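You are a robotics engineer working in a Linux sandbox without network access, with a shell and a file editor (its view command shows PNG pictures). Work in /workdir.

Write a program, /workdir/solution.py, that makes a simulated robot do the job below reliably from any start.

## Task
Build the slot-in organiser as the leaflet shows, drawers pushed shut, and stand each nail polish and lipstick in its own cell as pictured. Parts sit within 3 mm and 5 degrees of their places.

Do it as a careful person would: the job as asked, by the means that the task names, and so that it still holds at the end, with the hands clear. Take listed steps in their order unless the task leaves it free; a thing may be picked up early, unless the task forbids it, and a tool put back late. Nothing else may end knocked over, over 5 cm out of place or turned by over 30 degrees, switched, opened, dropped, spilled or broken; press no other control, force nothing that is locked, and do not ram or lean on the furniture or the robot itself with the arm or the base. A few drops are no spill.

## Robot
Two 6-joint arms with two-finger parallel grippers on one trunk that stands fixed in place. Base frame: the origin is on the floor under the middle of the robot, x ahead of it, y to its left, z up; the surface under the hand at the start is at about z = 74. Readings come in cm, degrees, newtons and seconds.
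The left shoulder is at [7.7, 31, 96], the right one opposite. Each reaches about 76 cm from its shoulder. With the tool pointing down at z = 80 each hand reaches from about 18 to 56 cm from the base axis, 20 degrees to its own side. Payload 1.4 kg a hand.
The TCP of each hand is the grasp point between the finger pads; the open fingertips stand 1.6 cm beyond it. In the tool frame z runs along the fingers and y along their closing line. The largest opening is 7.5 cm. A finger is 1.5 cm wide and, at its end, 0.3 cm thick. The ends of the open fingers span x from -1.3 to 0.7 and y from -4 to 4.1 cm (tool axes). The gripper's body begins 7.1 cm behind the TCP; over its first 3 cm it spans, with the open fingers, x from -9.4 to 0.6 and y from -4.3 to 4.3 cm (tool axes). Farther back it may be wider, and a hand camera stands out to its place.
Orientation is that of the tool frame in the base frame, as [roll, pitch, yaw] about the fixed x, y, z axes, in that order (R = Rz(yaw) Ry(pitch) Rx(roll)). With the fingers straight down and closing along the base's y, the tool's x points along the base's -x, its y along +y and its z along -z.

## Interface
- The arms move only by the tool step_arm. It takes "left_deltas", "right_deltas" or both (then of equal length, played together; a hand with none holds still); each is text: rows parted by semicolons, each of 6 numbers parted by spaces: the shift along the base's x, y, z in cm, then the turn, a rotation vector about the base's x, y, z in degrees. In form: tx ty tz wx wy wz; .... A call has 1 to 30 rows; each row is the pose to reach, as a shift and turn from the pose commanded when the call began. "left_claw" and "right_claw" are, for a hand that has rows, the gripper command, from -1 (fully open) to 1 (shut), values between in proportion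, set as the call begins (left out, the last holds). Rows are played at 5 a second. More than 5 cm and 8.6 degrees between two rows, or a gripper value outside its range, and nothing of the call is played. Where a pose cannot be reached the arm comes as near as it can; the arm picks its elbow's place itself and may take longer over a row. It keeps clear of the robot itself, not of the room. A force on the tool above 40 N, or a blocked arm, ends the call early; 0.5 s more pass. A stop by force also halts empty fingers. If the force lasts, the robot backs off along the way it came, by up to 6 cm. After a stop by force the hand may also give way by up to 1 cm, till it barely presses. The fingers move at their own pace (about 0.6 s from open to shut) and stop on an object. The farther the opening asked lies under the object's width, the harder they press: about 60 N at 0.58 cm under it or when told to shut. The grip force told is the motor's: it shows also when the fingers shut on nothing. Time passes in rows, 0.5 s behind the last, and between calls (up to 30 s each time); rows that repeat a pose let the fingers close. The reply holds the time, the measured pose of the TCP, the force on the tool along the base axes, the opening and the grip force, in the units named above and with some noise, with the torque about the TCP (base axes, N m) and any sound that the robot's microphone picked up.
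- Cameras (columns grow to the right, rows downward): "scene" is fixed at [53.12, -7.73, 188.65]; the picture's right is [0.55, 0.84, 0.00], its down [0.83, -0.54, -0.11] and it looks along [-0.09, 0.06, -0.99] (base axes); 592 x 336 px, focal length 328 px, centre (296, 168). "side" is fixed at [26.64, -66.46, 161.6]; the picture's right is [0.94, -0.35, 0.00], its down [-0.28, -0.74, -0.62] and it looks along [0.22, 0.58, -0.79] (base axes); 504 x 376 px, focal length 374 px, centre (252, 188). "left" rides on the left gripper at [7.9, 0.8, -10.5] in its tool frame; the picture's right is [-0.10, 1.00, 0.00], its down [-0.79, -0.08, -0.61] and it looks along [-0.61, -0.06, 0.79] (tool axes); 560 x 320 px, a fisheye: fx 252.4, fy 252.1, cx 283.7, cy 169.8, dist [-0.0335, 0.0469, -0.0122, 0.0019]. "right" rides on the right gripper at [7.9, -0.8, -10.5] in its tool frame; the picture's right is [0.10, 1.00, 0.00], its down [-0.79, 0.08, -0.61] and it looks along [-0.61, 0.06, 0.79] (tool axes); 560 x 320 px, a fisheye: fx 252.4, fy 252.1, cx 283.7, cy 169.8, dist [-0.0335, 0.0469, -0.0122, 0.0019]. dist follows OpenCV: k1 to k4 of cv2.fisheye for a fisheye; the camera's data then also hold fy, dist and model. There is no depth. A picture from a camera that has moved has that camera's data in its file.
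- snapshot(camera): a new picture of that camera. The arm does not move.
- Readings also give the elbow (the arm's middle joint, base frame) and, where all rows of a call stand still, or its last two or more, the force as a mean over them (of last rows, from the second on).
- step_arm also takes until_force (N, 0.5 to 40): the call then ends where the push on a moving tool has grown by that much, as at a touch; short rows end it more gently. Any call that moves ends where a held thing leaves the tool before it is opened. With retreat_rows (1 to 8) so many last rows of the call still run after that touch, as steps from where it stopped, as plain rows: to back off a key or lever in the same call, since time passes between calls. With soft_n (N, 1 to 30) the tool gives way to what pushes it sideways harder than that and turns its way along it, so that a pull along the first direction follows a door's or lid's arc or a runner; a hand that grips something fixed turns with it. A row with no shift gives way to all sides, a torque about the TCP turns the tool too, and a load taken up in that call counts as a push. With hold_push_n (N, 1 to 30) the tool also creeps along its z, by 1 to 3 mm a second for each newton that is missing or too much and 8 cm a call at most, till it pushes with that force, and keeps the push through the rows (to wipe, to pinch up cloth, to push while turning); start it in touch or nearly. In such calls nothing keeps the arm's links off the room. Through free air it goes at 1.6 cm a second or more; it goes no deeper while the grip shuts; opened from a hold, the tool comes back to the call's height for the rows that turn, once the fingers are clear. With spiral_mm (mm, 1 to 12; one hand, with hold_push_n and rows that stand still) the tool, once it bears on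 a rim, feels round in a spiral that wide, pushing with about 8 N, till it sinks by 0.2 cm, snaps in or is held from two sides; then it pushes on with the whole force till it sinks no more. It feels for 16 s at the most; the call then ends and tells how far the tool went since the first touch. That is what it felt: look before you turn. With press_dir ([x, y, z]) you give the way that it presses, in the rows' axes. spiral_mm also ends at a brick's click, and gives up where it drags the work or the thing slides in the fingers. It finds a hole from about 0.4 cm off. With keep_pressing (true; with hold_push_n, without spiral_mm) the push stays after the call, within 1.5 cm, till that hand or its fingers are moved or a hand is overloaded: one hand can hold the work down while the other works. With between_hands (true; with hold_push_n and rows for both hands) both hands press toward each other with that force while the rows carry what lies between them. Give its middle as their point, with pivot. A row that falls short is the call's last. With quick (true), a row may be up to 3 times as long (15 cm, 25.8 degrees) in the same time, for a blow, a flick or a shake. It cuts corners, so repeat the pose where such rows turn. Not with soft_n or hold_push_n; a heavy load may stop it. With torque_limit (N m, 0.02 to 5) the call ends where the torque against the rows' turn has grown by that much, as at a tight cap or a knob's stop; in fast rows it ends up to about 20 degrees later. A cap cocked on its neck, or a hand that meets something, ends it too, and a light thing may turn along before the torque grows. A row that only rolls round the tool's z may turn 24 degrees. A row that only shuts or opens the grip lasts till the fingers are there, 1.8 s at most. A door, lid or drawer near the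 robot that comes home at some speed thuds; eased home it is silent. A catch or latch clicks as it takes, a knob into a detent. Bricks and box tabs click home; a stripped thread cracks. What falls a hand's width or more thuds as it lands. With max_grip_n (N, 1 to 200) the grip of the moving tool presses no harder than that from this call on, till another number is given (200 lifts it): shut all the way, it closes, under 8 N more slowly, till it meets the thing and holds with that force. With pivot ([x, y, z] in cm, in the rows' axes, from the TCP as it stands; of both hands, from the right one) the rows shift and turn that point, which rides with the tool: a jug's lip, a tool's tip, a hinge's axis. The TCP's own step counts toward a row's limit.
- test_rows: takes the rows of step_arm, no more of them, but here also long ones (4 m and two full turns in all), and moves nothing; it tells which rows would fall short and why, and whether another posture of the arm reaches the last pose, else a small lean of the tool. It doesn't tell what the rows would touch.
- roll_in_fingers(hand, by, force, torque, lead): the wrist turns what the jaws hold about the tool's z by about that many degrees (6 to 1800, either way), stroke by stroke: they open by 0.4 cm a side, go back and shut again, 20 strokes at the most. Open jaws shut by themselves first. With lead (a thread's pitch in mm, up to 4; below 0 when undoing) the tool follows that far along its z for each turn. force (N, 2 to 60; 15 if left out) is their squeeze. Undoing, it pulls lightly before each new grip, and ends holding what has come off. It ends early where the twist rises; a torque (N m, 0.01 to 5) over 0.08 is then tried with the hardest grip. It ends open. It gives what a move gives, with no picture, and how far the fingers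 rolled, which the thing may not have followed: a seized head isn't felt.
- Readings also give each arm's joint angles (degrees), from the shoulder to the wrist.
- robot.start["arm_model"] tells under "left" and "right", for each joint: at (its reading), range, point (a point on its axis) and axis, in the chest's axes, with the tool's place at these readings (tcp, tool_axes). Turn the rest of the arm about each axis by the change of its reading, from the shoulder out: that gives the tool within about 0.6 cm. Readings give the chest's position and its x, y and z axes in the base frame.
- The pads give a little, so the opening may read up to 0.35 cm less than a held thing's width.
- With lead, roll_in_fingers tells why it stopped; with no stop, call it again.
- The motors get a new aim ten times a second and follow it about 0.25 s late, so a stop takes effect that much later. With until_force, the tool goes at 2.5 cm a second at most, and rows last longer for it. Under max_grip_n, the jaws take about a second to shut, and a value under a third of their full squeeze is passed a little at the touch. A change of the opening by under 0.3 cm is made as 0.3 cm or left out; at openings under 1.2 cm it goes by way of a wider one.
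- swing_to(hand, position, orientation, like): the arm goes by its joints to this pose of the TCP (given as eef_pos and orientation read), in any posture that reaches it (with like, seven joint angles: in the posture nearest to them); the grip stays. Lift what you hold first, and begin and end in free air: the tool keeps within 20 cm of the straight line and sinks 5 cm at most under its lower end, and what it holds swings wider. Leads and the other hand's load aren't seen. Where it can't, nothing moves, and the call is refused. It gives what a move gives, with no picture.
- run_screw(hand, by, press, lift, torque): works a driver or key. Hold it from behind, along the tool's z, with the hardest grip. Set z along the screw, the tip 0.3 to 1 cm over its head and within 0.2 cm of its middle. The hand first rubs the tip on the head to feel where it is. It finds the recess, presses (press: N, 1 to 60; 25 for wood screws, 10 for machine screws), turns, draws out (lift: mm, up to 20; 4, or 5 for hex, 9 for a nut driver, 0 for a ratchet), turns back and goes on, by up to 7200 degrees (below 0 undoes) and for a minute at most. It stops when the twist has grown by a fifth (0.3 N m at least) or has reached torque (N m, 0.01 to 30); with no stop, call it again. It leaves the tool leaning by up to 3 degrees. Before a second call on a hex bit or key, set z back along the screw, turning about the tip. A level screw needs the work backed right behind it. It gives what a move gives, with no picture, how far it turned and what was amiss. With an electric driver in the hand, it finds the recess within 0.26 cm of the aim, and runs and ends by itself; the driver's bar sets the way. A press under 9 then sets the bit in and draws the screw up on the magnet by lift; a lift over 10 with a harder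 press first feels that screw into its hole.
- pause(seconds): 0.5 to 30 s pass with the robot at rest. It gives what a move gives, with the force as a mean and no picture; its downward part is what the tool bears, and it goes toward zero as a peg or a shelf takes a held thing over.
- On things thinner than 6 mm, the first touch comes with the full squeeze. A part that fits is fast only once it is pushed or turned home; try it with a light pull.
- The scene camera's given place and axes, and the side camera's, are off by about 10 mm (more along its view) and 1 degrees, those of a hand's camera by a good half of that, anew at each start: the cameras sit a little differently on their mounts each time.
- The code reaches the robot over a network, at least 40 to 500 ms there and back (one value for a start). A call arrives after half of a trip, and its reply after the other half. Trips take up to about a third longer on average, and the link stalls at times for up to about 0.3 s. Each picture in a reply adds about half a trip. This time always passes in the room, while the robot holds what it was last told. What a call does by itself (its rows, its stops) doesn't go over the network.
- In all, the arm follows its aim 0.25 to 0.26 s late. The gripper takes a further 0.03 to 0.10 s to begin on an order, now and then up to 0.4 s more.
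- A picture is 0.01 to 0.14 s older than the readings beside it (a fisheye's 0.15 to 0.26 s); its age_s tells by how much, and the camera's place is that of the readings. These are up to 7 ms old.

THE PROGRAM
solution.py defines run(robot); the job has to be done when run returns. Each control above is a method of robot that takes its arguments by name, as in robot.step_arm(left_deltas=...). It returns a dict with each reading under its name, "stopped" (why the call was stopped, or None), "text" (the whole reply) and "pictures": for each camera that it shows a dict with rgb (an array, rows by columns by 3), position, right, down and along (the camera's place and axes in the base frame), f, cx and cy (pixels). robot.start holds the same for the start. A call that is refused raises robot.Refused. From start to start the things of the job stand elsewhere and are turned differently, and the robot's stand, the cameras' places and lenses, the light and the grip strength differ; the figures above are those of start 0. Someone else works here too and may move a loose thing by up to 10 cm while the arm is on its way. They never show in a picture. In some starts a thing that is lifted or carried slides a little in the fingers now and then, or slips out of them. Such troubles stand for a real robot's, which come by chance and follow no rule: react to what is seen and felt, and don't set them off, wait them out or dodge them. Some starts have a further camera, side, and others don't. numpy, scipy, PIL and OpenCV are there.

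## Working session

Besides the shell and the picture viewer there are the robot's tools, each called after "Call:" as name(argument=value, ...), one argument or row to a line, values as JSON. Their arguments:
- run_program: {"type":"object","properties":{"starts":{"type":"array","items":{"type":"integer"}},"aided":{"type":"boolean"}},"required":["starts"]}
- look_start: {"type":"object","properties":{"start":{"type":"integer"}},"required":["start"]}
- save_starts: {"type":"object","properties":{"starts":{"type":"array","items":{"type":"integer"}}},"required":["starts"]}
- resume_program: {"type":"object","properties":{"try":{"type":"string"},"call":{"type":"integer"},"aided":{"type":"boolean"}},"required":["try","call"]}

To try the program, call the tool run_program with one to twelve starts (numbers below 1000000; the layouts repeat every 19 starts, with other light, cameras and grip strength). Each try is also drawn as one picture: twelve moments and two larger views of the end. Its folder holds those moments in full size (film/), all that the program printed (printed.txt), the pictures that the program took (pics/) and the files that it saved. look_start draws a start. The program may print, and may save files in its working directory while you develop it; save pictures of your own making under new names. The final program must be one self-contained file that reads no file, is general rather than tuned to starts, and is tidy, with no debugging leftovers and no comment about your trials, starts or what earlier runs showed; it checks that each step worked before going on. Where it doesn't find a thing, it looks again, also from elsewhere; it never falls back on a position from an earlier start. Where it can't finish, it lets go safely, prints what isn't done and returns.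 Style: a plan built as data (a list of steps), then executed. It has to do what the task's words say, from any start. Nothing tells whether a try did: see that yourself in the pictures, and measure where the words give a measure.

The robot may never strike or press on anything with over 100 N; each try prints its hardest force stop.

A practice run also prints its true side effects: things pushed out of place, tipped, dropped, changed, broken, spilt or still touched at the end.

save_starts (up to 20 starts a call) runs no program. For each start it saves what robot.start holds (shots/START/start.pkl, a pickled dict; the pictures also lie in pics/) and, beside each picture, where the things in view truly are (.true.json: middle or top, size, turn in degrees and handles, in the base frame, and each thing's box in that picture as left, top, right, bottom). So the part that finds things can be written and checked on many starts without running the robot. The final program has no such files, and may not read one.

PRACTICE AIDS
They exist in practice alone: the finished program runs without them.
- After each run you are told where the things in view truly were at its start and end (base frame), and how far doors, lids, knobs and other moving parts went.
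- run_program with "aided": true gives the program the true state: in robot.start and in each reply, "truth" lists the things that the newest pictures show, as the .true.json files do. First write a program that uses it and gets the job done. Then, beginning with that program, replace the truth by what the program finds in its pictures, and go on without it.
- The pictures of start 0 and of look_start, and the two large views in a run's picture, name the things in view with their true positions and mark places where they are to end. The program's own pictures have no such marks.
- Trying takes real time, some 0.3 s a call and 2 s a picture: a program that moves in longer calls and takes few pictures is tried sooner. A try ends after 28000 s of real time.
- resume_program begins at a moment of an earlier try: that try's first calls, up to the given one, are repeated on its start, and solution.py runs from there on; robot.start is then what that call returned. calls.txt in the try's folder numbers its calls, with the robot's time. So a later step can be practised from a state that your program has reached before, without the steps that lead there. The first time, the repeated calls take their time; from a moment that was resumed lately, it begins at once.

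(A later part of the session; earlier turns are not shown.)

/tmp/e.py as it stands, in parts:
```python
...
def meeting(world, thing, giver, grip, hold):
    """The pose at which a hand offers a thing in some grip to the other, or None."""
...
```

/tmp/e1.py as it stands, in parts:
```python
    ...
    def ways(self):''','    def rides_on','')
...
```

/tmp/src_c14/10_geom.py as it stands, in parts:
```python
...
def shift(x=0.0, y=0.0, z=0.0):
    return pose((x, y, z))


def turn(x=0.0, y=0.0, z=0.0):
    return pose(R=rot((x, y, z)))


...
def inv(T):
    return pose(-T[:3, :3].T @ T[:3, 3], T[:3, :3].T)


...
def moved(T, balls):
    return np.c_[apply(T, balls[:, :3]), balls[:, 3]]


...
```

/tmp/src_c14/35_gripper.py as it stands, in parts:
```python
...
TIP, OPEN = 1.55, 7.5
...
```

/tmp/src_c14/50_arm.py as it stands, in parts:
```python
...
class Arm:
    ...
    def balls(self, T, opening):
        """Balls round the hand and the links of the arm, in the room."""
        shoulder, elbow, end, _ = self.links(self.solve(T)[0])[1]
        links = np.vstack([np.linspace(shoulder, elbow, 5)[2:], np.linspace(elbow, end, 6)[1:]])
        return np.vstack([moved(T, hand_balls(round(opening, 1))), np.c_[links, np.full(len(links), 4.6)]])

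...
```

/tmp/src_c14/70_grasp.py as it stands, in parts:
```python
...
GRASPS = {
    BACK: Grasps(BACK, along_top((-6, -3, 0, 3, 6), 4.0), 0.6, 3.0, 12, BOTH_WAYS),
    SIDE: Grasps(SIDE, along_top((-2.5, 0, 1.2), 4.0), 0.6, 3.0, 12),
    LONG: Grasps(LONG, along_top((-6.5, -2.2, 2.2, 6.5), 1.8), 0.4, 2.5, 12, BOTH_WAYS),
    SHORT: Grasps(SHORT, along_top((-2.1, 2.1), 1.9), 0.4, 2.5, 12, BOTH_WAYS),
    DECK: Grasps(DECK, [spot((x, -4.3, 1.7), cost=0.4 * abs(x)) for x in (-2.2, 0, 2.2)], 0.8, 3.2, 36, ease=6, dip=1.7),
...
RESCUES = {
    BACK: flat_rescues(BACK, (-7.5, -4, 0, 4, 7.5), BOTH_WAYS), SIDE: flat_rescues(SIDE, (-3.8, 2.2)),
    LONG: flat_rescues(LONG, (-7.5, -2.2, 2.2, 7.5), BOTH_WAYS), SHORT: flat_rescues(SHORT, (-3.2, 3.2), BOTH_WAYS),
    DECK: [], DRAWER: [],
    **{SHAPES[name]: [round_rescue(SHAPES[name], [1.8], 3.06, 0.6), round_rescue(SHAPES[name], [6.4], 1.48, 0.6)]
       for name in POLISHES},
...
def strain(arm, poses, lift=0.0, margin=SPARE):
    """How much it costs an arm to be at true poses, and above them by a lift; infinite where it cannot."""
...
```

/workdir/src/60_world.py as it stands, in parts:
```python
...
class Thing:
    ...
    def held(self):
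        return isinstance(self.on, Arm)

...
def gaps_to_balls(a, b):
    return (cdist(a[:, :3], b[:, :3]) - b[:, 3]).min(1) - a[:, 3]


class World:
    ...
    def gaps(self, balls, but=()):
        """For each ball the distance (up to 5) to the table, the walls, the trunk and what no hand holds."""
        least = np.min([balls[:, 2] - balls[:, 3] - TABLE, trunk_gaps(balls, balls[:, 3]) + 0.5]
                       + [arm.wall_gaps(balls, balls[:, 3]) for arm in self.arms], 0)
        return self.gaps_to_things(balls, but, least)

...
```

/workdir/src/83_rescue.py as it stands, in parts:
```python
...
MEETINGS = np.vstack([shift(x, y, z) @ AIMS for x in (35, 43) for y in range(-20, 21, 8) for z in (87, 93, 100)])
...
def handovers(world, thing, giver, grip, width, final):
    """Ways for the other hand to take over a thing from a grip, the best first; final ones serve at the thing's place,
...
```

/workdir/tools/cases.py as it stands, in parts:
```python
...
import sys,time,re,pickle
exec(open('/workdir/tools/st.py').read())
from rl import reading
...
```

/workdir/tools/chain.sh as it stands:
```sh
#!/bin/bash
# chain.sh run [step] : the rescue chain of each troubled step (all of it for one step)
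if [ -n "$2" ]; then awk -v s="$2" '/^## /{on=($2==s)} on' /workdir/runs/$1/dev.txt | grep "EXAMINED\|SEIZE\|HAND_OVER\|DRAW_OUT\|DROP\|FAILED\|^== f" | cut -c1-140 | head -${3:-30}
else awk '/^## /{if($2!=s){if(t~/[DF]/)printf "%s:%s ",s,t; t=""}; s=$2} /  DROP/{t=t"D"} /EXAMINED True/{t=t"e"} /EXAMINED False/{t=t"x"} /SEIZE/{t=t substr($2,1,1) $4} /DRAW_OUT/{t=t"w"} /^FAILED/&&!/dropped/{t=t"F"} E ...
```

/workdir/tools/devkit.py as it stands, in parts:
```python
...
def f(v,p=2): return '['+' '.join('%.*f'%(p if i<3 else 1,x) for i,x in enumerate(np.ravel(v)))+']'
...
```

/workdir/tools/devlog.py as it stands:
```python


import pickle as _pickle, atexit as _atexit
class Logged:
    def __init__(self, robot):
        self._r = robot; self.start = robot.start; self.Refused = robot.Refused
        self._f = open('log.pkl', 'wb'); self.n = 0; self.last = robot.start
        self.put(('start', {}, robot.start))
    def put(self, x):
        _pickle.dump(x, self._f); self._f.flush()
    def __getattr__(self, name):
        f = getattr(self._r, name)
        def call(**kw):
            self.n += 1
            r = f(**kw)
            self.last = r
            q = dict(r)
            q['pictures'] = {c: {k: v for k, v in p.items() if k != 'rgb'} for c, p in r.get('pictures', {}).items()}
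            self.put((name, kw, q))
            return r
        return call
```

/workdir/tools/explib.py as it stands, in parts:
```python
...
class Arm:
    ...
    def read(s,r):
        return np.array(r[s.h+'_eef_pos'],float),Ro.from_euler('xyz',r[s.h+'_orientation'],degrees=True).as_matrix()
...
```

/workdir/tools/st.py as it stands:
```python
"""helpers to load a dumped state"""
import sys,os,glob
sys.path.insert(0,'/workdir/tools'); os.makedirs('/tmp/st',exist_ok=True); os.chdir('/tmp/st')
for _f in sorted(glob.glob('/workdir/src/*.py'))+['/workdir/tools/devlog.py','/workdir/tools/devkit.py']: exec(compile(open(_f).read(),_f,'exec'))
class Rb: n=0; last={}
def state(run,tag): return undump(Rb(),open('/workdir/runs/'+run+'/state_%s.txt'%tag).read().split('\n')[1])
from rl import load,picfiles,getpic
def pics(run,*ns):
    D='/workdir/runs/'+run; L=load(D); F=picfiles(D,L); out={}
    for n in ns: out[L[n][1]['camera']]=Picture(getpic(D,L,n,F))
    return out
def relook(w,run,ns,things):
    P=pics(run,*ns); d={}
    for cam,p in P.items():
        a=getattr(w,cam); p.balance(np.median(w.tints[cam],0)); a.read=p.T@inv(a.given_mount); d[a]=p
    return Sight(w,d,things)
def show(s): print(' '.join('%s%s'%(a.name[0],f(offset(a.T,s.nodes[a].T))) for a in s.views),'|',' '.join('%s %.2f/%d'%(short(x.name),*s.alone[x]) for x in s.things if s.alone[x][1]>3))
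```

Call:
run_program(
  starts=[56,57,58,59,60],
  aided=true,
)

```text
start 56: the program ran to its end; ended at 646 s after 259 calls; force stops 0; side effects: org lipstick red on the floor; picture: runs/035_start56/film.png
truly, at the start (base frame, cm): organiser base middle [58.8, -7.8, 75.0], turned 84.0 degrees; back panel middle [70.5, 24.6, 77.5], turned -92.0 degrees; side panel middle [66.3, 31.0, 77.5], turned -92.0 degrees; side panel middle [66.0, 18.4, 77.5], turned -92.0 degrees; small drawer middle [54.5, -32.1, 76.7], turned -96.0 degrees; small drawer middle [53.2, -44.1, 76.7], turned -96.0 degrees; top deck middle [66.6, -39.4, 76.2], turned -96.0 degrees; long divider middle [61.7, 24.9, 76.0], turned -92.0 degrees; short divider middle [57.7, 31.0, 76.0], turned -92.0 degrees; short divider middle [57.4, 19.0, 76.0], turned -92.0 degrees; short divider middle [53.3, 25.1, 76.0], turned -92.0 degrees; teal nail polish middle [45.0, -40.1, 78.5], turned -96.0 degrees; yellow nail polish middle [43.7, -20.4, 78.0], turned 81.0 degrees; blue nail polish middle [44.4, -45.9, 78.5], turned -96.0 degrees; green nail polish middle [45.6, -34.3, 78.5], turned -96.0 degrees; red lipstick middle [39.3, 25.4, 77.7], turned -140.0 degrees
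truly, at the end (base frame, cm): organiser base middle [43.2, -1.2, 75.0], turned -90.0 degrees; back panel middle [70.5, 24.6, 77.5], turned -92.0 degrees; side panel middle [66.3, 31.0, 77.5], turned -92.0 degrees; side panel middle [66.0, 18.4, 77.5], turned -92.0 degrees; small drawer middle [54.5, -32.1, 76.7], turned -96.0 degrees; small drawer middle [53.2, -44.1, 76.7], turned -96.0 degrees; top deck middle [66.6, -39.4, 76.2], turned -96.0 degrees; long divider middle [61.7, 24.9, 76.0], turned -92.0 degrees; short divider middle [57.7, 31.0, 76.0], turned -92.0 degrees; short divider middle [57.4, 19.0, 76.0], turned -92.0 degrees; short divider middle [53.3, 25.1, 76.0], turned -92.0 degrees; teal nail polish middle [45.0, -40.1, 78.5], turned -96.0 degrees; yellow nail polish middle [43.7, -20.4, 78.0], turned 81.0 degrees; blue nail polish middle [44.4, -45.9, 78.5], turned -96.0 degrees; green nail polish middle [45.6, -34.3, 78.5], turned -96.0 degrees; red lipstick middle [63.9, 12.6, 1.1], turned -114.0 degrees
F 3 c104 the red lipstick is nowhere to be seen
F 3 c142 the red lipstick is nowhere to be seen
F 3 c181 the red lipstick is nowhere to be seen
F 3 c220 the red lipstick is nowhere to be seen
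GAVE UP 3 the red lipstick is nowhere to be seen

start 57: the program ran to its end; ended at 391 s after 166 calls; force stops 0; side effects: org side1 is still touched; picture: runs/035_start57/film.png
truly, at the start (base frame, cm): organiser base middle [51.7, -5.2, 75.0], turned 14.0 degrees; back panel middle [63.7, 26.5, 77.5], turned -90.0 degrees; side panel middle [59.3, 32.8, 77.5], turned -90.0 degrees; side panel middle [59.3, 20.2, 77.5], turned -90.0 degrees; small drawer middle [47.7, -30.5, 76.7], turned -90.0 degrees; small drawer middle [47.7, -42.5, 76.7], turned -90.0 degrees; top deck middle [60.5, -36.5, 76.2], turned -90.0 degrees; long divider middle [54.9, 26.5, 76.0], turned -90.0 degrees; short divider middle [50.7, 32.5, 76.0], turned -90.0 degrees; short divider middle [50.7, 20.5, 76.0], turned -90.0 degrees; short divider middle [46.5, 26.5, 76.0], turned -90.0 degrees; teal nail polish middle [33.6, -36.9, 78.0], turned 130.0 degrees; yellow nail polish middle [41.2, -21.6, 78.0], turned -24.0 degrees; blue nail polish middle [33.9, -42.9, 78.0], turned -93.0 degrees; green nail polish middle [39.7, -37.6, 78.5], turned -81.0 degrees; red lipstick middle [55.0, 12.0, 77.7], turned 39.0 degrees
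truly, at the end (base frame, cm): organiser base middle [40.1, -0.5, 75.0], turned -103.0 degrees; back panel middle [43.7, -1.4, 77.8], turned -103.0 degrees; side panel middle [55.0, 30.1, 77.6], turned -92.0 degrees; side panel middle [52.3, 20.0, 77.5], turned -91.0 degrees; small drawer middle [47.7, -30.5, 76.7], turned -90.0 degrees; small drawer middle [47.7, -42.5, 76.7], turned -90.0 degrees; top deck middle [60.5, -36.5, 76.2], turned -90.0 degrees; long divider middle [47.9, 26.3, 76.0], turned -91.0 degrees; short divider middle [43.8, 32.4, 76.0], turned -91.0 degrees; short divider middle [43.7, 20.4, 76.0], turned -91.0 degrees; short divider middle [39.5, 26.4, 76.0], turned -91.0 degrees; teal nail polish middle [33.6, -36.9, 78.0], turned 130.0 degrees; yellow nail polish middle [41.2, -21.6, 78.0], turned -24.0 degrees; blue nail polish middle [33.9, -42.9, 78.0], turned -93.0 degrees; green nail polish middle [39.7, -37.6, 78.5], turned -81.0 degrees; red lipstick middle [41.8, 49.5, 77.7], turned 115.0 degrees
F 5 c159 no free place for the left side
F 5 c161 no free place for the left side
F 5 c164 no free place for the left side
F 5 c165 no free place for the left side
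GAVE UP 5 no free place for the left side

start 58: the program ran to its end; ended at 1902 s after 809 calls; force stops 0; side effects: org short3 is still touched; picture: runs/035_start58/film.png
truly, at the start (base frame, cm): organiser base middle [45.2, -2.8, 75.0], turned -19.0 degrees; back panel middle [58.7, 21.5, 77.5], turned -90.0 degrees; side panel middle [54.3, 27.8, 77.5], turned -90.0 degrees; side panel middle [54.3, 15.2, 77.5], turned -90.0 degrees; small drawer middle [41.2, -38.2, 76.7], turned 90.0 degrees; small drawer middle [41.5, -48.1, 76.7], turned -92.0 degrees; top deck middle [54.5, -42.6, 76.2], turned -92.0 degrees; long divider middle [49.9, 21.5, 76.0], turned -90.0 degrees; short divider middle [45.7, 27.5, 76.0], turned -90.0 degrees; short divider middle [45.7, 15.5, 76.0], turned -90.0 degrees; short divider middle [41.5, 21.5, 76.0], turned -90.0 degrees; teal nail polish middle [33.0, -44.6, 78.5], turned -92.0 degrees; yellow nail polish middle [33.5, -21.7, 78.0], turned 62.0 degrees; blue nail polish middle [32.8, -50.4, 78.5], turned -92.0 degrees; green nail polish middle [33.3, -38.8, 78.5], turned -92.0 degrees; red lipstick middle [38.4, 32.8, 78.2], turned 89.0 degrees
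truly, at the end (base frame, cm): organiser base middle [39.6, -6.4, 75.0], turned -105.0 degrees; back panel middle [43.1, -7.4, 77.8], turned 75.0 degrees; side panel middle [42.0, 2.1, 77.8], turned -15.0 degrees; side panel middle [37.4, -15.1, 77.8], turned -15.0 degrees; small drawer middle [39.3, -1.8, 77.8], turned -105.0 degrees; small drawer middle [36.9, -10.3, 77.8], turned -106.0 degrees; top deck middle [39.5, -6.5, 81.9], turned -105.0 degrees; long divider middle [39.5, -6.5, 82.7], turned -105.0 degrees; short divider middle [40.7, -2.2, 82.7], turned 165.0 degrees; short divider middle [38.4, -10.7, 82.7], turned 165.0 degrees; short divider middle [47.2, 12.3, 77.5], turned -41.0 degrees; teal nail polish middle [33.0, -44.6, 78.5], turned -92.0 degrees; yellow nail polish middle [33.5, -21.7, 78.0], turned 62.0 degrees; blue nail polish middle [32.8, -50.4, 78.5], turned -92.0 degrees; green nail polish middle [43.6, -31.8, 78.5], turned -132.0 degrees; red lipstick middle [37.8, 33.0, 78.2], turned 89.0 degrees
F 10 c484 the base is not where it was
F 13 c685 the left divider did not slip in
F 15 c805 no free place for the middle divider
F 15 c806 no free place for the middle divider
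F 15 c807 no free place for the middle divider
F 15 c808 no free place for the middle divider
GAVE UP 15 no free place for the middle divider

start 59: the program ran to its end; ended at 518 s after 229 calls; force stops 0; side effects: none; picture: runs/035_start59/film.png
truly, at the start (base frame, cm): organiser base middle [58.3, -0.3, 75.0], turned -169.0 degrees; back panel middle [68.7, 29.4, 77.5], turned -92.0 degrees; side panel middle [64.6, 35.9, 77.5], turned -92.0 degrees; side panel middle [64.0, 23.3, 77.5], turned -92.0 degrees; small drawer middle [54.9, -23.4, 76.7], turned -90.0 degrees; small drawer middle [54.9, -35.4, 76.7], turned -90.0 degrees; top deck middle [67.7, -29.3, 76.2], turned -90.0 degrees; long divider middle [59.9, 29.8, 76.0], turned -92.0 degrees; short divider middle [56.0, 36.0, 76.0], turned -92.0 degrees; short divider middle [55.5, 24.0, 76.0], turned -92.0 degrees; short divider middle [51.5, 30.1, 76.0], turned -92.0 degrees; teal nail polish middle [46.3, -32.3, 78.5], turned -90.0 degrees; yellow nail polish middle [46.3, -20.7, 78.5], turned -90.0 degrees; blue nail polish middle [41.4, -42.1, 78.0], turned 54.0 degrees; green nail polish middle [41.1, -28.2, 78.0], turned 155.0 degrees; red lipstick middle [54.1, 44.4, 77.7], turned 72.0 degrees
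truly, at the end (base frame, cm): organiser base middle [42.6, 1.2, 75.0], turned -92.0 degrees; back panel middle [68.7, 29.4, 77.5], turned -92.0 degrees; side panel middle [64.6, 35.9, 77.5], turned -92.0 degrees; side panel middle [64.0, 23.3, 77.5], turned -92.0 degrees; small drawer middle [54.9, -23.4, 76.7], turned -90.0 degrees; small drawer middle [54.9, -35.4, 76.7], turned -90.0 degrees; top deck middle [67.7, -29.3, 76.2], turned -90.0 degrees; long divider middle [59.9, 29.8, 76.0], turned -92.0 degrees; short divider middle [56.0, 36.0, 76.0], turned -92.0 degrees; short divider middle [55.5, 24.0, 76.0], turned -92.0 degrees; short divider middle [51.5, 30.1, 76.0], turned -92.0 degrees; teal nail polish middle [46.3, -32.3, 78.5], turned -90.0 degrees; yellow nail polish middle [46.3, -20.7, 78.5], turned -90.0 degrees; blue nail polish middle [41.4, -42.1, 78.0], turned 54.0 degrees; green nail polish middle [41.1, -28.2, 78.0], turned 155.0 degrees; red lipstick middle [44.7, 73.8, 75.1], turned 113.0 degrees
F 3 c78 the red lipstick is nowhere to be seen
F 3 c115 the red lipstick is nowhere to be seen
F 3 c153 the red lipstick is nowhere to be seen
F 3 c191 the red lipstick is nowhere to be seen
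GAVE UP 3 the red lipstick is nowhere to be seen

start 60: the program ran to its end; ended at 1686 s after 736 calls; force stops 0; side effects: org short1 is still touched; picture: runs/035_start60/film.png
truly, at the start (base frame, cm): organiser base middle [50.3, -9.8, 75.0], turned -174.0 degrees; back panel middle [58.7, 21.5, 77.5], turned -90.0 degrees; side panel middle [54.3, 27.8, 77.5], turned -90.0 degrees; side panel middle [54.3, 15.2, 77.5], turned -90.0 degrees; small drawer middle [43.4, -37.1, 76.7], turned -94.0 degrees; small drawer middle [42.6, -49.1, 76.7], turned -94.0 degrees; top deck middle [55.7, -43.9, 76.2], turned -94.0 degrees; long divider middle [49.9, 21.5, 76.0], turned -90.0 degrees; short divider middle [45.7, 27.5, 76.0], turned -90.0 degrees; short divider middle [45.7, 15.5, 76.0], turned -90.0 degrees; short divider middle [41.5, 21.5, 76.0], turned -90.0 degrees; teal nail polish middle [29.1, -27.4, 78.0], turned 18.0 degrees; yellow nail polish middle [35.0, -33.8, 78.5], turned -94.0 degrees; blue nail polish middle [32.4, -47.1, 78.5], turned 71.0 degrees; green nail polish middle [34.6, -39.6, 78.5], turned -94.0 degrees; red lipstick middle [63.9, 29.0, 77.7], turned 162.0 degrees
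truly, at the end (base frame, cm): organiser base middle [38.8, -6.3, 75.0], turned -110.0 degrees; back panel middle [42.3, -7.6, 77.8], turned -109.0 degrees; side panel middle [41.9, 2.1, 77.8], turned -19.0 degrees; side panel middle [36.0, -14.7, 77.8], turned -19.0 degrees; small drawer middle [35.9, -10.0, 77.8], turned -110.0 degrees; small drawer middle [38.9, -1.6, 77.8], turned -110.0 degrees; top deck middle [38.8, -6.3, 81.9], turned -109.0 degrees; long divider middle [38.8, -6.3, 82.7], turned -109.0 degrees; short divider middle [34.0, 10.4, 101.3], turned 5.0 degrees; short divider middle [46.0, 15.5, 76.0], turned -90.0 degrees; short divider middle [41.6, 21.5, 76.0], turned -90.0 degrees; teal nail polish middle [29.1, -27.4, 78.0], turned 18.0 degrees; yellow nail polish middle [35.0, -33.8, 78.5], turned -94.0 degrees; blue nail polish middle [32.4, -47.1, 78.5], turned 71.0 degrees; green nail polish middle [34.6, -39.6, 78.5], turned -94.0 degrees; red lipstick middle [64.0, 29.0, 77.7], turned 162.0 degrees
F 5 c149 the left side did not slip in
F 5 c173 the left side did not go home
F 5 c191 the left side did not slip in
F 6 c295 the right side is not where it was
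F 7 c423 the deck did not go home
F 13 c708 the left divider is not where it was
F 13 c726 the left divider is not where it was
F 13 c731 the left divider is not where it was
GAVE UP 13 the left divider is not where it was
```

```bash
cd /workdir; for s in 56 57 58 59 60; do echo -n "$s: "; tools/chain.sh 035_start$s; done; tools/chain.sh 035_start56 3 4; tools/chain.sh 035_start59 3 4;  tools/chain.sh 035_start57 5 9; tools/chain.sh 035_start58 15 9; tools/chain.sh 035_start60 13 20
```

```text
56: 3:l0DxFxFxFxFxF
57: 3:l0Del0 4:l0Del0 5:l0Del1FFFFF
58: 2:l0De 4:l0Del0 5:l0Del1r0 6:l0Der1l0 7:r0Der0 8:r0Dxxxxer0Dxer0 10:r0Der0F 12:l0Del1r0 13:l0Dewel1r0F 14:l0Del1r0 15:l0Del1FFFFF
59: 3:l0DxFxFxFxFxF
60: 4:l0Der1l0 5:l0Del2r0FFF 6:l0Dewl0Dewl0el1Fewer1l2r0 7:r0Der0F 8:r0Der0 10:r0Dxer0 12:l0Del1r0 13:l0Del0Del0r2Fr2l0Fl0Fl0F
  SEIZE left ways 0 cost 1.0 [0.0 0.0 5.2] tool tilt 5
  DROP red lipstick 4 [39.7 25.9 87.5]
FAILED dropped
== f3_0 call 64 cpu 31
  SEIZE left ways 0 cost 1.7 [0.0 0.0 5.2] tool tilt 0
  DROP red lipstick 6 [52.5 46.1 87.7]
FAILED dropped
== f3_0 call 37 cpu 22
  SEIZE left ways 0 cost 1.9 [-2.5 0.0 4.0] tool tilt 5
  DROP left side 5 [51.9 29.8 87.4]
FAILED dropped
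== f5_0 call 142 cpu 50
  EXAMINED True lefsid c[55.1 29.6 75.6] yaw -91 tilt 84 err[-0.2 -0.4 -0.1] true yaw -91.0 tilt 90 z 75.0-76.2/[75.4, 76.0]
  SEIZE left ways 1 cost 3.3 [2.2 0.3 3.0] tool tilt 6
  HAND_OVER
FAILED no free place for the left side
== f5_1 call 159 cpu 64
  SEIZE left ways 0 cost 4.0 [-2.1 0.0 1.9] tool tilt 15
  DROP middle divider 6 [45.3 10.4 84.6]
FAILED dropped
== f15_0 call 789 cpu 199
  EXAMINED True middiv c[47.3 11.8 75.5] yaw 140 tilt 85 err[0.5 -0.4 0.0] true yaw -40.0 tilt 87 z 75.0-76.0/[75.1, 76.0]
  SEIZE left ways 1 cost 2.9 [-3.2 0.2 1.5] tool tilt 6
  HAND_OVER
FAILED no free place for the middle divider
== f15_1 call 805 cpu 210
  SEIZE left ways 0 cost 3.7 [-2.1 0.0 1.9] tool tilt 16
  DROP left divider 4 [45.8 24.2 82.5]
FAILED dropped
== f13_0 call 657 cpu 151
  EXAMINED True lefdiv c[45.7 24.3 75.7] yaw -105 tilt 58 err[-0.9 -0.2 0.3] true yaw -106.0 tilt 57 z 74.8-76.7/[74.5, 76.4]
  SEIZE left ways 0 cost 1.9 [0.0 0.0 5.2] tool tilt 5
  DROP orange lipstick 3 [42.2 36.8 81.0]
FAILED dropped
== f13_1 call 676 cpu 158
  EXAMINED True oralip c[41.1 55.4 75.0] yaw 109 tilt 91 err[-22.8 26.4 -2.7] true yaw 162.0 tilt 0 z 73.4-76.6/[74.0, 81.4]
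  SEIZE left ways 0 cost 16.3 [-2.1 0.0 1.9] tool tilt 53
  HAND_OVER
  SEIZE right ways 2 cost 2.0 [3.2 0.0 1.1] tool tilt 91
FAILED the left divider is not where it was
== f13_2 call 708 cpu 165
  HAND_OVER
  SEIZE right ways 2 cost 2.3 [3.2 0.0 1.1] tool tilt 82
  HAND_OVER
  SEIZE left ways 0 cost 2.9 [-2.1 0.0 1.9] tool tilt 71
FAILED the left divider is not where it was
```

```bash
cd /workdir && cat > /tmp/t.py <<'EOF'
import time
exec(open('/workdir/tools/st.py').read())
for run,tag,nm in (('035_start57','f5_1','left side'),('035_start58','f15_1','middle divider')):
    w=state(run,tag); x=w[nm]; W=[GRASPS[x.shape]]+RESCUES[x.shape]
    print(tag,x.on.name,W.index(x.ways),f(x.pivot[:3,3],1),'tool in part',f(inv(x.at)[:3,3],1),'z',f(inv(x.at)[:3,2],1),'x',f(inv(x.at)[:3,0],1))
    for final in (True,False):
      for h in handovers(w,x,x.on,inv(x.at),x.ways.width,final)[:7]:
        then=h.ways.held[h.index]; nx=handovers(w,x,h.arm,then,h.ways.width,True)
        print('   ',final,W.index(h.ways),round(h.cost,1),f(then[:3,3],1),f(then[:3,2],1),f(then[:3,0],1),meeting(w,x,x.on,inv(x.at),h) is not None,[int(meeting(w,x,h.arm,then,g) is not None) for g in nx])
EOF
python3 /tmp/t.py 2>&1 | cut -c1-200; grep -l "left the tool\|leaves the tool\|has left" runs/*/dev.txt | tr '\n' ' '
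```

```text
f5_1 left 1 [2.2 0.3 3.0] tool in part [2.1 -1.1 3.0] z [-0.0 1.0 -0.0] x [1.0 0.0 -0.0]
    True 0 7.5 [-3.0 0.0 5.5] [0.3 -0.0 -0.9] [0.9 -0.0 0.3] False []
    True 0 12.1 [-3.4 0.0 5.3] [0.6 -0.0 -0.8] [0.8 -0.0 0.6] False []
    False 2 0.0 [-5.5 0.0 3.0] [1.0 0.0 0.0] [0.0 0.0 -1.0] False []
    False 2 0.0 [-5.5 -0.0 3.0] [1.0 0.0 -0.0] [0.0 -0.0 1.0] False []
    False 1 1.4 [-3.8 0.6 3.0] [-0.0 -1.0 -0.0] [1.0 -0.0 0.0] False [1, 1, 1]
    False 1 1.6 [-4.0 0.6 3.0] [0.1 -1.0 -0.0] [-1.0 -0.1 -0.0] False []
    False 2 1.7 [-4.1 0.0 -0.4] [0.2 0.0 1.0] [1.0 0.0 -0.2] False [1, 1, 1, 1, 1]
    False 1 1.7 [-3.8 1.2 3.0] [-0.0 -1.0 -0.0] [1.0 -0.0 0.0] False [1, 1, 1]
    False 0 4.0 [-2.9 0.0 5.5] [0.3 -0.0 -1.0] [1.0 -0.0 0.3] False []
f15_1 left 1 [-3.2 0.2 1.5] tool in part [-3.3 -1.1 1.5] z [0.0 1.0 -0.0] x [-1.0 0.0 -0.0]
    True 0 4.6 [-2.0 -0.0 3.4] [-0.1 0.0 -1.0] [1.0 -0.0 -0.1] False []
    True 0 4.6 [2.0 0.0 3.4] [0.1 0.0 -1.0] [-1.0 0.0 -0.1] False []
    True 0 7.3 [-2.4 0.0 3.4] [0.2 -0.0 -1.0] [1.0 -0.0 0.2] False []
    True 0 7.3 [2.4 0.0 3.4] [-0.2 0.0 -1.0] [-1.0 0.0 0.2] False []
    True 0 7.4 [-2.9 0.0 3.2] [0.5 0.0 -0.9] [-0.9 0.0 -0.5] False []
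    False 2 0.0 [-4.8 0.0 1.5] [1.0 0.0 0.0] [0.0 0.0 -1.0] False [1, 1, 1, 1]
    False 2 0.0 [-4.8 -0.0 1.5] [1.0 0.0 -0.0] [0.0 -0.0 1.0] False [1, 1, 1, 1]
    False 2 0.0 [4.8 0.0 1.5] [-1.0 0.0 -0.0] [-0.0 0.0 1.0] False [1, 1, 1, 1]
    False 1 0.8 [3.2 0.7 1.5] [0.0 -1.0 -0.0] [-1.0 -0.0 -0.0] False [1, 1, 1, 1, 1]
    False 1 0.8 [-3.2 -0.7 1.5] [-0.0 1.0 -0.0] [1.0 0.0 -0.0] False [1, 1, 1, 1, 1]
    False 1 1.0 [3.4 0.7 1.5] [-0.1 -1.0 -0.0] [1.0 -0.1 0.0] False [0, 0, 0, 0, 0]
    False 0 2.9 [2.2 0.0 3.4] [-0.1 0.0 -1.0] [-1.0 0.0 0.1] False []
runs/013_start0/dev.txt runs/014_start0/dev.txt runs/023_start12/dev.txt runs/024_start1/dev.txt runs/024_start12/dev.txt runs/024_start14/dev.txt runs/024_start18/dev.txt runs/026_start12/dev.txt runs/027_start32/dev.txt runs/027_start35/dev.txt runs/029_start41/dev.txt runs/029_start42/dev.txt runs/029_start44/dev.txt runs/029_start48/dev.txt 
```

```bash
cd /workdir && cat > /tmp/t.py <<'EOF'
import time
exec(open('/workdir/tools/st.py').read())
def why(world,thing,giver,grip,hold,M=MEETINGS,margin=1.5):
    taker, places = hold.arm, M @ inv(hold.take @ hold.ways.held[hold.index])
    costs = sum(strain(arm, poses @ shift(z=-back), margin=margin) for back in (0, 7) for arm, poses in ((giver, places @ grip), (taker, M)))
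    L=[];G=[]
    for k in np.argsort(costs)[:min(600, np.isfinite(costs).sum())]:
        a = np.vstack([giver.balls(places[k] @ grip, OPEN / 2), moved(places[k], thing.balls)])
        b = np.vstack([taker.balls(M[k] @ shift(z=-back), OPEN) for back in (0, 7)])
        L.append(min(gaps_to_balls(a[a[:, 3] > 4], b).min(), gaps_to_balls(b[b[:, 3] > 4], a).min())); G.append(world.gaps(np.vstack([a, b])).min())
    return np.isfinite(costs).sum(), np.round(max(L,default=0),1), np.round(max(G,default=0),1)
for run,tag,nm in (('035_start57','f5_1','left side'),('035_start58','f15_1','middle divider')):
    w=state(run,tag); x=w[nm]; W=[GRASPS[x.shape]]+RESCUES[x.shape]
    for final in (True,False):
      for h in handovers(w,x,x.on,inv(x.at),x.ways.width,final)[:4]:
        print('   ',final,W.index(h.ways),*why(w,x,x.on,inv(x.at),h),'|',*why(w,x,x.on,inv(x.at)@turn(z=180),h))
EOF
python3 /tmp/t.py 2>&1 | cut -c1-200; for r in 023_start12 024_start1 024_start12 024_start14 024_start18 026_start12 027_start32 027_start35 029_start41 029_start42 029_start44 029_start48; do echo -n "$r: "; awk '/^## /{s=$3" "$4" "$5} /^FAILED/&&/left the tool|has left|leaves the/{printf "[%s] ",s}' runs/$r/dev.txt; echo; done
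```

```text
    True 0 1439 9.0 5.0 | 107 11.2 5.0
    True 0 1429 9.0 5.0 | 173 11.1 5.0
    False 2 51 9.3 5.0 | 102 12.8 5.0
    False 2 1236 9.3 5.0 | 733 12.8 5.0
    False 1 0 0 0 | 0 0 0
    False 1 0 0 0 | 0 0 0
    True 0 21 8.7 5.0 | 81 11.6 5.0
    True 0 21 8.7 5.0 | 81 11.6 5.0
    True 0 23 8.8 5.0 | 75 11.9 5.0
    True 0 23 8.8 5.0 | 75 11.9 5.0
    False 2 1233 9.2 5.0 | 713 12.9 5.0
    False 2 50 9.2 5.0 | 89 12.9 5.0
    False 2 50 9.2 5.0 | 89 12.9 5.0
    False 1 0 0 0 | 0 0 0
023_start12: [set_base base 0] 
024_start1: [fit_in first drawer] 
024_start12: [set_base base 0] 
024_start14: [set_base base 0] 
024_start18: [set_base base 0] [set_base base 1] [set_base base 3] 
026_start12: [fit_in left side] 
027_start32: [fit_in teal polish] 
027_start35: [fit_in purple lipstick] 
029_start41: [fit_in back panel] 
029_start42: [set_base base 0] [set_base base 1] 
029_start44: [fit_in red lipstick] 
029_start48: [fit_in right side] 
```

```bash
cd /workdir; wc -l src/*; ls; ls tools
```

```text
   138 src/10_geom.py
    61 src/20_cam.py
   215 src/30_shapes.py
    57 src/35_gripper.py
   247 src/40_fit.py
   213 src/50_arm.py
   390 src/60_world.py
   358 src/65_find.py
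   172 src/70_grasp.py
   150 src/72_motion.py
   204 src/75_survey.py
   129 src/80_strokes.py
   276 src/82_handling.py
   153 src/83_rescue.py
   323 src/85_steps.py
    77 src/88_recover.py
    43 src/90_plan.py
  3206 total
exp
pics
runs
shots
solution.py
src
st
start0
tools
v
an1.py
an2.py
build.py
cases.py
chain.sh
core.py
crop.py
devkit.py
devlog.py
dims.py
ed.py
ex.py
explib.py
f1.py
f2.py
final.py
fing.py
g.py
g2.py
g3.py
go.py
k0.py
lay.py
log.sh
mock.py
mont.py
plot.py
pnp.py
replay.py
rl.py
site0.py
st.py
stiff.py
t1.py
t2.py
t3.py
t4.py
t5.py
t6.py
tab.py
tf.py
tr.py
```

```bash
cd /workdir; cat src/83_rescue.py src/88_recover.py src/90_plan.py
```

```text
# ----------------------------------------------------------------------------------------------
# Taking up what has fallen
# ----------------------------------------------------------------------------------------------

MEETINGS = np.vstack([shift(x, y, z) @ AIMS for x in (35, 43) for y in range(-20, 21, 8) for z in (87, 93, 100)])


def hand_at(T, hold):
    """Balls round the hand as it comes to take a thing that stands at T."""
    grip = T @ hold.take @ hold.ways.taken[hold.index, hold.slant]
    return np.vstack([moved(grip @ shift(z=-back), hand_balls(hold.ways.opening)) for back in (0, 3, 6)])


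def take_up(world, thing):
    """Takes up a thing that lies in any way. What hinders that is moved first, or else the thing is drawn out."""
    for _ in range(4):
        hold = choose_rescue(world, thing, thing.T)
        if hold:
            return pick(world, thing, hold)
        hold = choose_rescue(world, thing, thing.T, world.small())
        if hold:
            clear(world, hand_at(thing.T, hold), but=[thing])
        else:
            draw_out(world, thing)
    raise Failed(f"the {thing.name} cannot be taken up")


def slides(world, thing):
    """Free ways to slide a thing along and across itself, with one corner at most: the shifts at their steps."""
    along = unit(thing.T[:3, 2 if isinstance(thing.shape, Round) else 0] * (1, 1, 0))
    strides, but = 2.5 * np.array([along, np.cross(UP, along)]), [thing] + world.small()
    least = min(0.0, world.room(thing.T[None], thing.balls, but)[0]) - 0.25

    def onwards(way, stride):
        for _ in range(9):
            way = way + [way[-1] + stride]
            T = pose(way[-1]) @ thing.T
            if world.room(T[None], thing.balls, but)[0] < least or world.on_table(apply(T, thing.middle)) < 6:
                return
            yield way

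    for first, second in (strides, strides[::-1]):
        for way in [*onwards([np.zeros(3)], first), *onwards([np.zeros(3)], -first)]:
            yield from [way, *onwards(way, second), *onwards(way, -second)]


def draw_out(world, thing):
    """Presses the shut fingertips on a thing that lies and slides it to where it can be taken up."""
    top = pose(thing.centre + np.ptp(thing.shape.hull, axis=0).min() / 2 * UP)
    tips = np.array([grasp(top @ shift(z=0.65 * math.sin(lean * RAD)), yaw, side * lean)
                     for yaw in range(0, 360, 30) for lean in (0, 15, 30, 45) for side in (-1, 1)])
    plans = []
    for way in sorted(slides(world, thing), key=len):
        if len(plans) > 12:
            break
        hold = choose_rescue(world, thing, pose(way[-1]) @ thing.T, world.small())
        poses = np.array([pose(at) @ tips for at in way])
        for arm in world.arms if hold else ():
            costs = crowding(world, strain(arm, poses, 2), shift(z=0.5) @ poses, 0.0, [thing] + world.small()).max(0)
            costs += 4 * (1 + tips[:, 2, 2]) + shyness(thing, inv(thing.T) @ tips)
            if np.isfinite(costs.min()):
                plans.append((hold.cost + costs.min() + 0.6 * len(way), arm, tips[costs.argmin()], way))
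    if not plans:
        raise Failed(f"the {thing.name} lies out of reach")
    _, arm, T, way = min(plans, key=lambda plan: plan[0])
    swept = np.vstack([moved(T, hand_balls(0.0)), moved(thing.T, thing.balls)])
    clear(world, np.vstack([moved(pose(at), swept) for at in way]), but=[thing])
    at, sinking = inv(thing.T) @ T, min(1.0, top[2, 3] - TABLE - 0.5)
    approach(world, arm, shift(z=5) @ T)
    behold(world, [arm], thing)
    world.grip(arm, 0)
    hover(world, arm, thing, inv(thing.T) @ shift(z=1.5) @ thing.T @ at)
    T = thing.T @ at
    world.move(arm, [T], 0.4, push=-4.5 * UP, spot=TIP * UP)
    thing.missed.append(at)
    world.lost.append(thing)
    for k in range(1, len(way)):
        world.move(arm, [pose(way[k] - sinking * k / len(way) * UP) @ T], 0.7, rest=0,
                   push=way[k] - way[k - 1] - 4.5 * UP, spot=TIP * UP)
    world.relax(arm)
    thing.put(None, pose((arm.T - T)[:3, 3]) @ thing.T, FALLEN)
    world.move(arm, [arm.within_reach(shift(z=4) @ arm.T)])
    locate(world, thing)
    world.lost.remove(thing)


def padded(opening):
    """Balls round a hand with half of the room that the robot keeps between its hands."""
    balls = hand_balls(opening)
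    return np.c_[balls[:, :3], balls[:, 3] + np.where(balls[:, 3] > 1.5, 2.75, 1.0)]


def handovers(world, thing, giver, grip, width, final):
    """Ways for the other hand to take over a thing from a grip, the best first; final ones serve at the thing's place,
    or let it be stood on the table."""
    taker, standard, seat, holds = world.other(giver), GRASPS[thing.shape], seat_of(world, thing), []
    first = moved(grip, padded(width + 0.6))
    for ways in [standard] + RESCUES[thing.shape] * (not final):
        grips, second = ways.turns[:, None] @ ways.held, padded(ways.opening)
        second = np.vstack([second, second - (0, 0, 4, 0)])
        gaps = np.array([[gaps_to_balls(moved(T, second), first).min() for T in row] for row in grips])
        take, give = np.full(gaps.shape + ways.slant_costs.shape[1:], np.inf), np.zeros(gaps.shape)
        take[..., take.shape[2] // 2] = np.where(gaps > -0.6, 3 * ramp(gaps, 1.5, -0.6) + shyness(thing, grips), np.inf)
        if final:
            give = crowding(world, giving(taker, ways, seat, courses(thing.shape)), seat @ grips, ways.width + 1.2, [thing])
            give = np.minimum(give, np.inf if thing.name in RAILS else 12)
        for _ in range(3 + 2 * final):
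            holds.append(cheapest(taker, ways, take, give))
            take[:, max(0, holds[-1].index - 2):holds[-1].index + 3] = np.inf
    return sorted((hold for hold in holds if np.isfinite(hold.cost)), key=lambda hold: hold.cost)


def meeting(world, thing, giver, grip, hold):
    """The pose at which a hand offers a thing in some grip to the other, or None."""
    taker, places = hold.arm, MEETINGS @ inv(hold.take @ hold.ways.held[hold.index])
    costs = sum(strain(arm, poses @ shift(z=-back), margin=1.5) for back in (0, 7)
                for arm, poses in ((giver, places @ grip), (taker, MEETINGS)))
    over_base = ramp(np.linalg.norm(MEETINGS[:, :2, 3] - world["base"].centre[:2], axis=1), 16, 8)
    costs += 0.08 * MEETINGS[:, 2, 3] + 2 * over_base + np.random.default_rng(thing.losses).uniform(0, 0.5, len(costs))
    for k in np.argsort(costs)[:min(600, np.isfinite(costs).sum())]:
        a = np.vstack([giver.balls(places[k] @ grip, OPEN / 2), moved(places[k], thing.balls)])
        b = np.vstack([taker.balls(MEETINGS[k] @ shift(z=-back), OPEN) for back in (0, 7)])
        links = min(gaps_to_balls(a[a[:, 3] > 4], b).min(), gaps_to_balls(b[b[:, 3] > 4], a).min())
        if links > 9.5 and world.gaps(np.vstack([a, b])).min() > CLEARANCE:
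            return places[k] @ grip
    return None


def relay(world, thing, giver, grip, width, count):
    """The first of so many handovers that end in a final grasp: the new hold and the pose of the offer, or None."""
    for hold in handovers(world, thing, giver, grip, width, count == 1):
        offer, then = meeting(world, thing, giver, grip, hold), hold.ways.held[hold.index]
        if offer is not None and (count == 1 or relay(world, thing, hold.arm, then, hold.ways.width, count - 1)):
            return hold, offer
    return None


def hand_over(world, thing):
    """Passes a held thing to the other hand; where that leads nowhere, lays it down."""
    giver, width = thing.on, thing.ways.width
    plan = next(filter(None, (relay(world, thing, giver, inv(thing.at), width, count) for count in (1, 2, 3))), None)
    if not plan:
        return park(world, thing)
    travel(world, giver, plan[1])
    thing.spread = PINCHED
    behold(world, [giver], thing)
    thing.spread = ALOFT
    seize(world, thing, plan[0])
    giver.holds = None
    world.grip(giver, width + 1.2)
    world.move(giver, [giver.T @ shift(z=-7)], 0.8)


# ----------------------------------------------------------------------------------------------
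# Getting over troubles
# ----------------------------------------------------------------------------------------------


def let_fall(world, arm):
    """Notes where a part that has slipped out of a hand may have landed. Tells whether that is its place."""
    thing, arm.holds = arm.holds, None
    parent, at = PLACES[thing.name]
    turned = min(thing.ways.turns, key=lambda T: apart(seat_of(world, thing) @ T, thing.T)[1])
    miss = offset(seat_of(world, thing) @ turned, thing.T)
    if np.linalg.norm(miss[:2]) < 1 and miss[2] < 4.5 and np.linalg.norm(miss[3:]) < 10:
        thing.unchecked = at @ turned
        thing.put(world[parent], thing.unchecked, LET_GO)
        return True
    thing.upset = True
    thing.put(None, flat(*thing.centre[:2], world.floor(thing.centre), yaw_of(thing.T)), FALLEN)
    return False


def seek(world, thing, loose):
    """Finds a thing anew that is not where it was taken to be; one that may be loose, when lost again, in any pose."""
    thing.losses += 1
    if loose and thing.losses > 1 and not thing.held:
        thing.upset, thing.unchecked = True, None
        thing.put(None, thing.T, FALLEN)
    if thing.on is world["rack"]:
        thing.put(thing.on, shift(*RAILS[thing.name][1:], TRAY_FLOOR), LEANING)
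    while isinstance(thing.on, Thing):
        thing = thing.on
    if thing.held:
        thing.spread = 1.5 * IN_HAND
    else:
        thing.upset |= isinstance(thing.shape, Round)
        locate(world, thing)


def regroup(world, step, trouble, count):
    """Frees the hands after a step has failed so many times, and brings what is known of the room up to date."""
    for arm in filter(slipped, world.arms):
        thing = arm.holds
        if not let_fall(world, arm):
            world.lost.append(thing)
    if isinstance(trouble, Lost) and trouble.thing not in world.lost:
        world.lost.append(trouble.thing)
    for arm in sorted(world.arms, key=lambda each: -world.gaps(each.laden(each.T)).min()):
        crowded = between_arms(world, arm, [arm.T])[0] < ARMS_APART
        if arm.adrift:
            if not arm.holds:
                world.grip(arm, min(OPEN, arm.opening + 1.2))
            if not crowded:
                world.back_off(arm)
        if not isinstance(trouble, Lost) and not resting(arm):
            world.look([arm], [arm.holds] * bool(arm.holds) + world.near(arm.T[:3, 3])).adopt()
        if not arm.holds and (crowded or count > 2):
            rest(world, arm)
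    for arm in world.arms:
        if arm.adrift:
            world.back_off(arm)
        if arm.holds and arm.holds.name not in step.things:
            park(world, arm.holds)
    while world.lost:
        seek(world, world.lost[-1], step.action is fit_in and world.lost[-1].name in step.things)
        world.lost.pop()


def give_up(world):
    """Sets down what the hands hold, puts the rack back and takes the hands clear, as far as each can be done."""
    chores = [(park, arm.holds) for arm in world.arms if arm.holds]
    chores += [(put_back, world["rack"])] * (world.site is not None) + [(rest, arm) for arm in world.arms]
    for chore, subject in chores:
        try:
            chore(world, subject)
        except Failed as trouble:
            print(f"Also not done: {trouble}.")


# ----------------------------------------------------------------------------------------------
# The plan
# ----------------------------------------------------------------------------------------------

Step = collections.namedtuple("Step", "words action things")
PLAN = [Step("find the parts", survey, []),
        Step("choose where to build", choose_site, []),
        Step("set the base there", set_base, ["base"]),
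        Step("draw the rack near", draw_near, ["rack"]),
        *[Step(f"slot in the {name}", fit_in, [name]) for name in ("back panel", "left side", "right side", "deck")],
        *[Step(words.format(name), action, [name]) for name in DRAWERS
          for words, action in (("slide in the {}", fit_in), ("push the {} shut", push_shut))],
        *[Step(f"slot in the {place} divider", fit_in, [place + " divider"]) for place in ("long", "left", "right", "middle")],
        Step("put the rack back", put_back, ["rack"]),
        *[Step(f"stand the {name} in its cell", fit_in, [name]) for name in POLISHES + LIPSTICKS],
        Step("take the hands clear", stand_back, [])]
ATTEMPTS = 8


def carry_out(world, step):
    """Does one step; after a trouble it takes stock and tries again."""
    trouble = None
    for count in range(ATTEMPTS):
        try:
            if trouble:
                regroup(world, step, trouble, count)
            return step.action(world, *map(world.things.get, step.things))
        except Failed as error:
            trouble = error
    raise trouble


def run(robot):
    world = World(robot)
    for index, step in enumerate(PLAN):
        try:
            carry_out(world, step)
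        except Exception as trouble:
            print(f"Stopped: {trouble}. Not done: " + "; ".join(step.words for step in PLAN[index:]) + ".")
            return give_up(world)
    print("The organiser is built and filled.")
```

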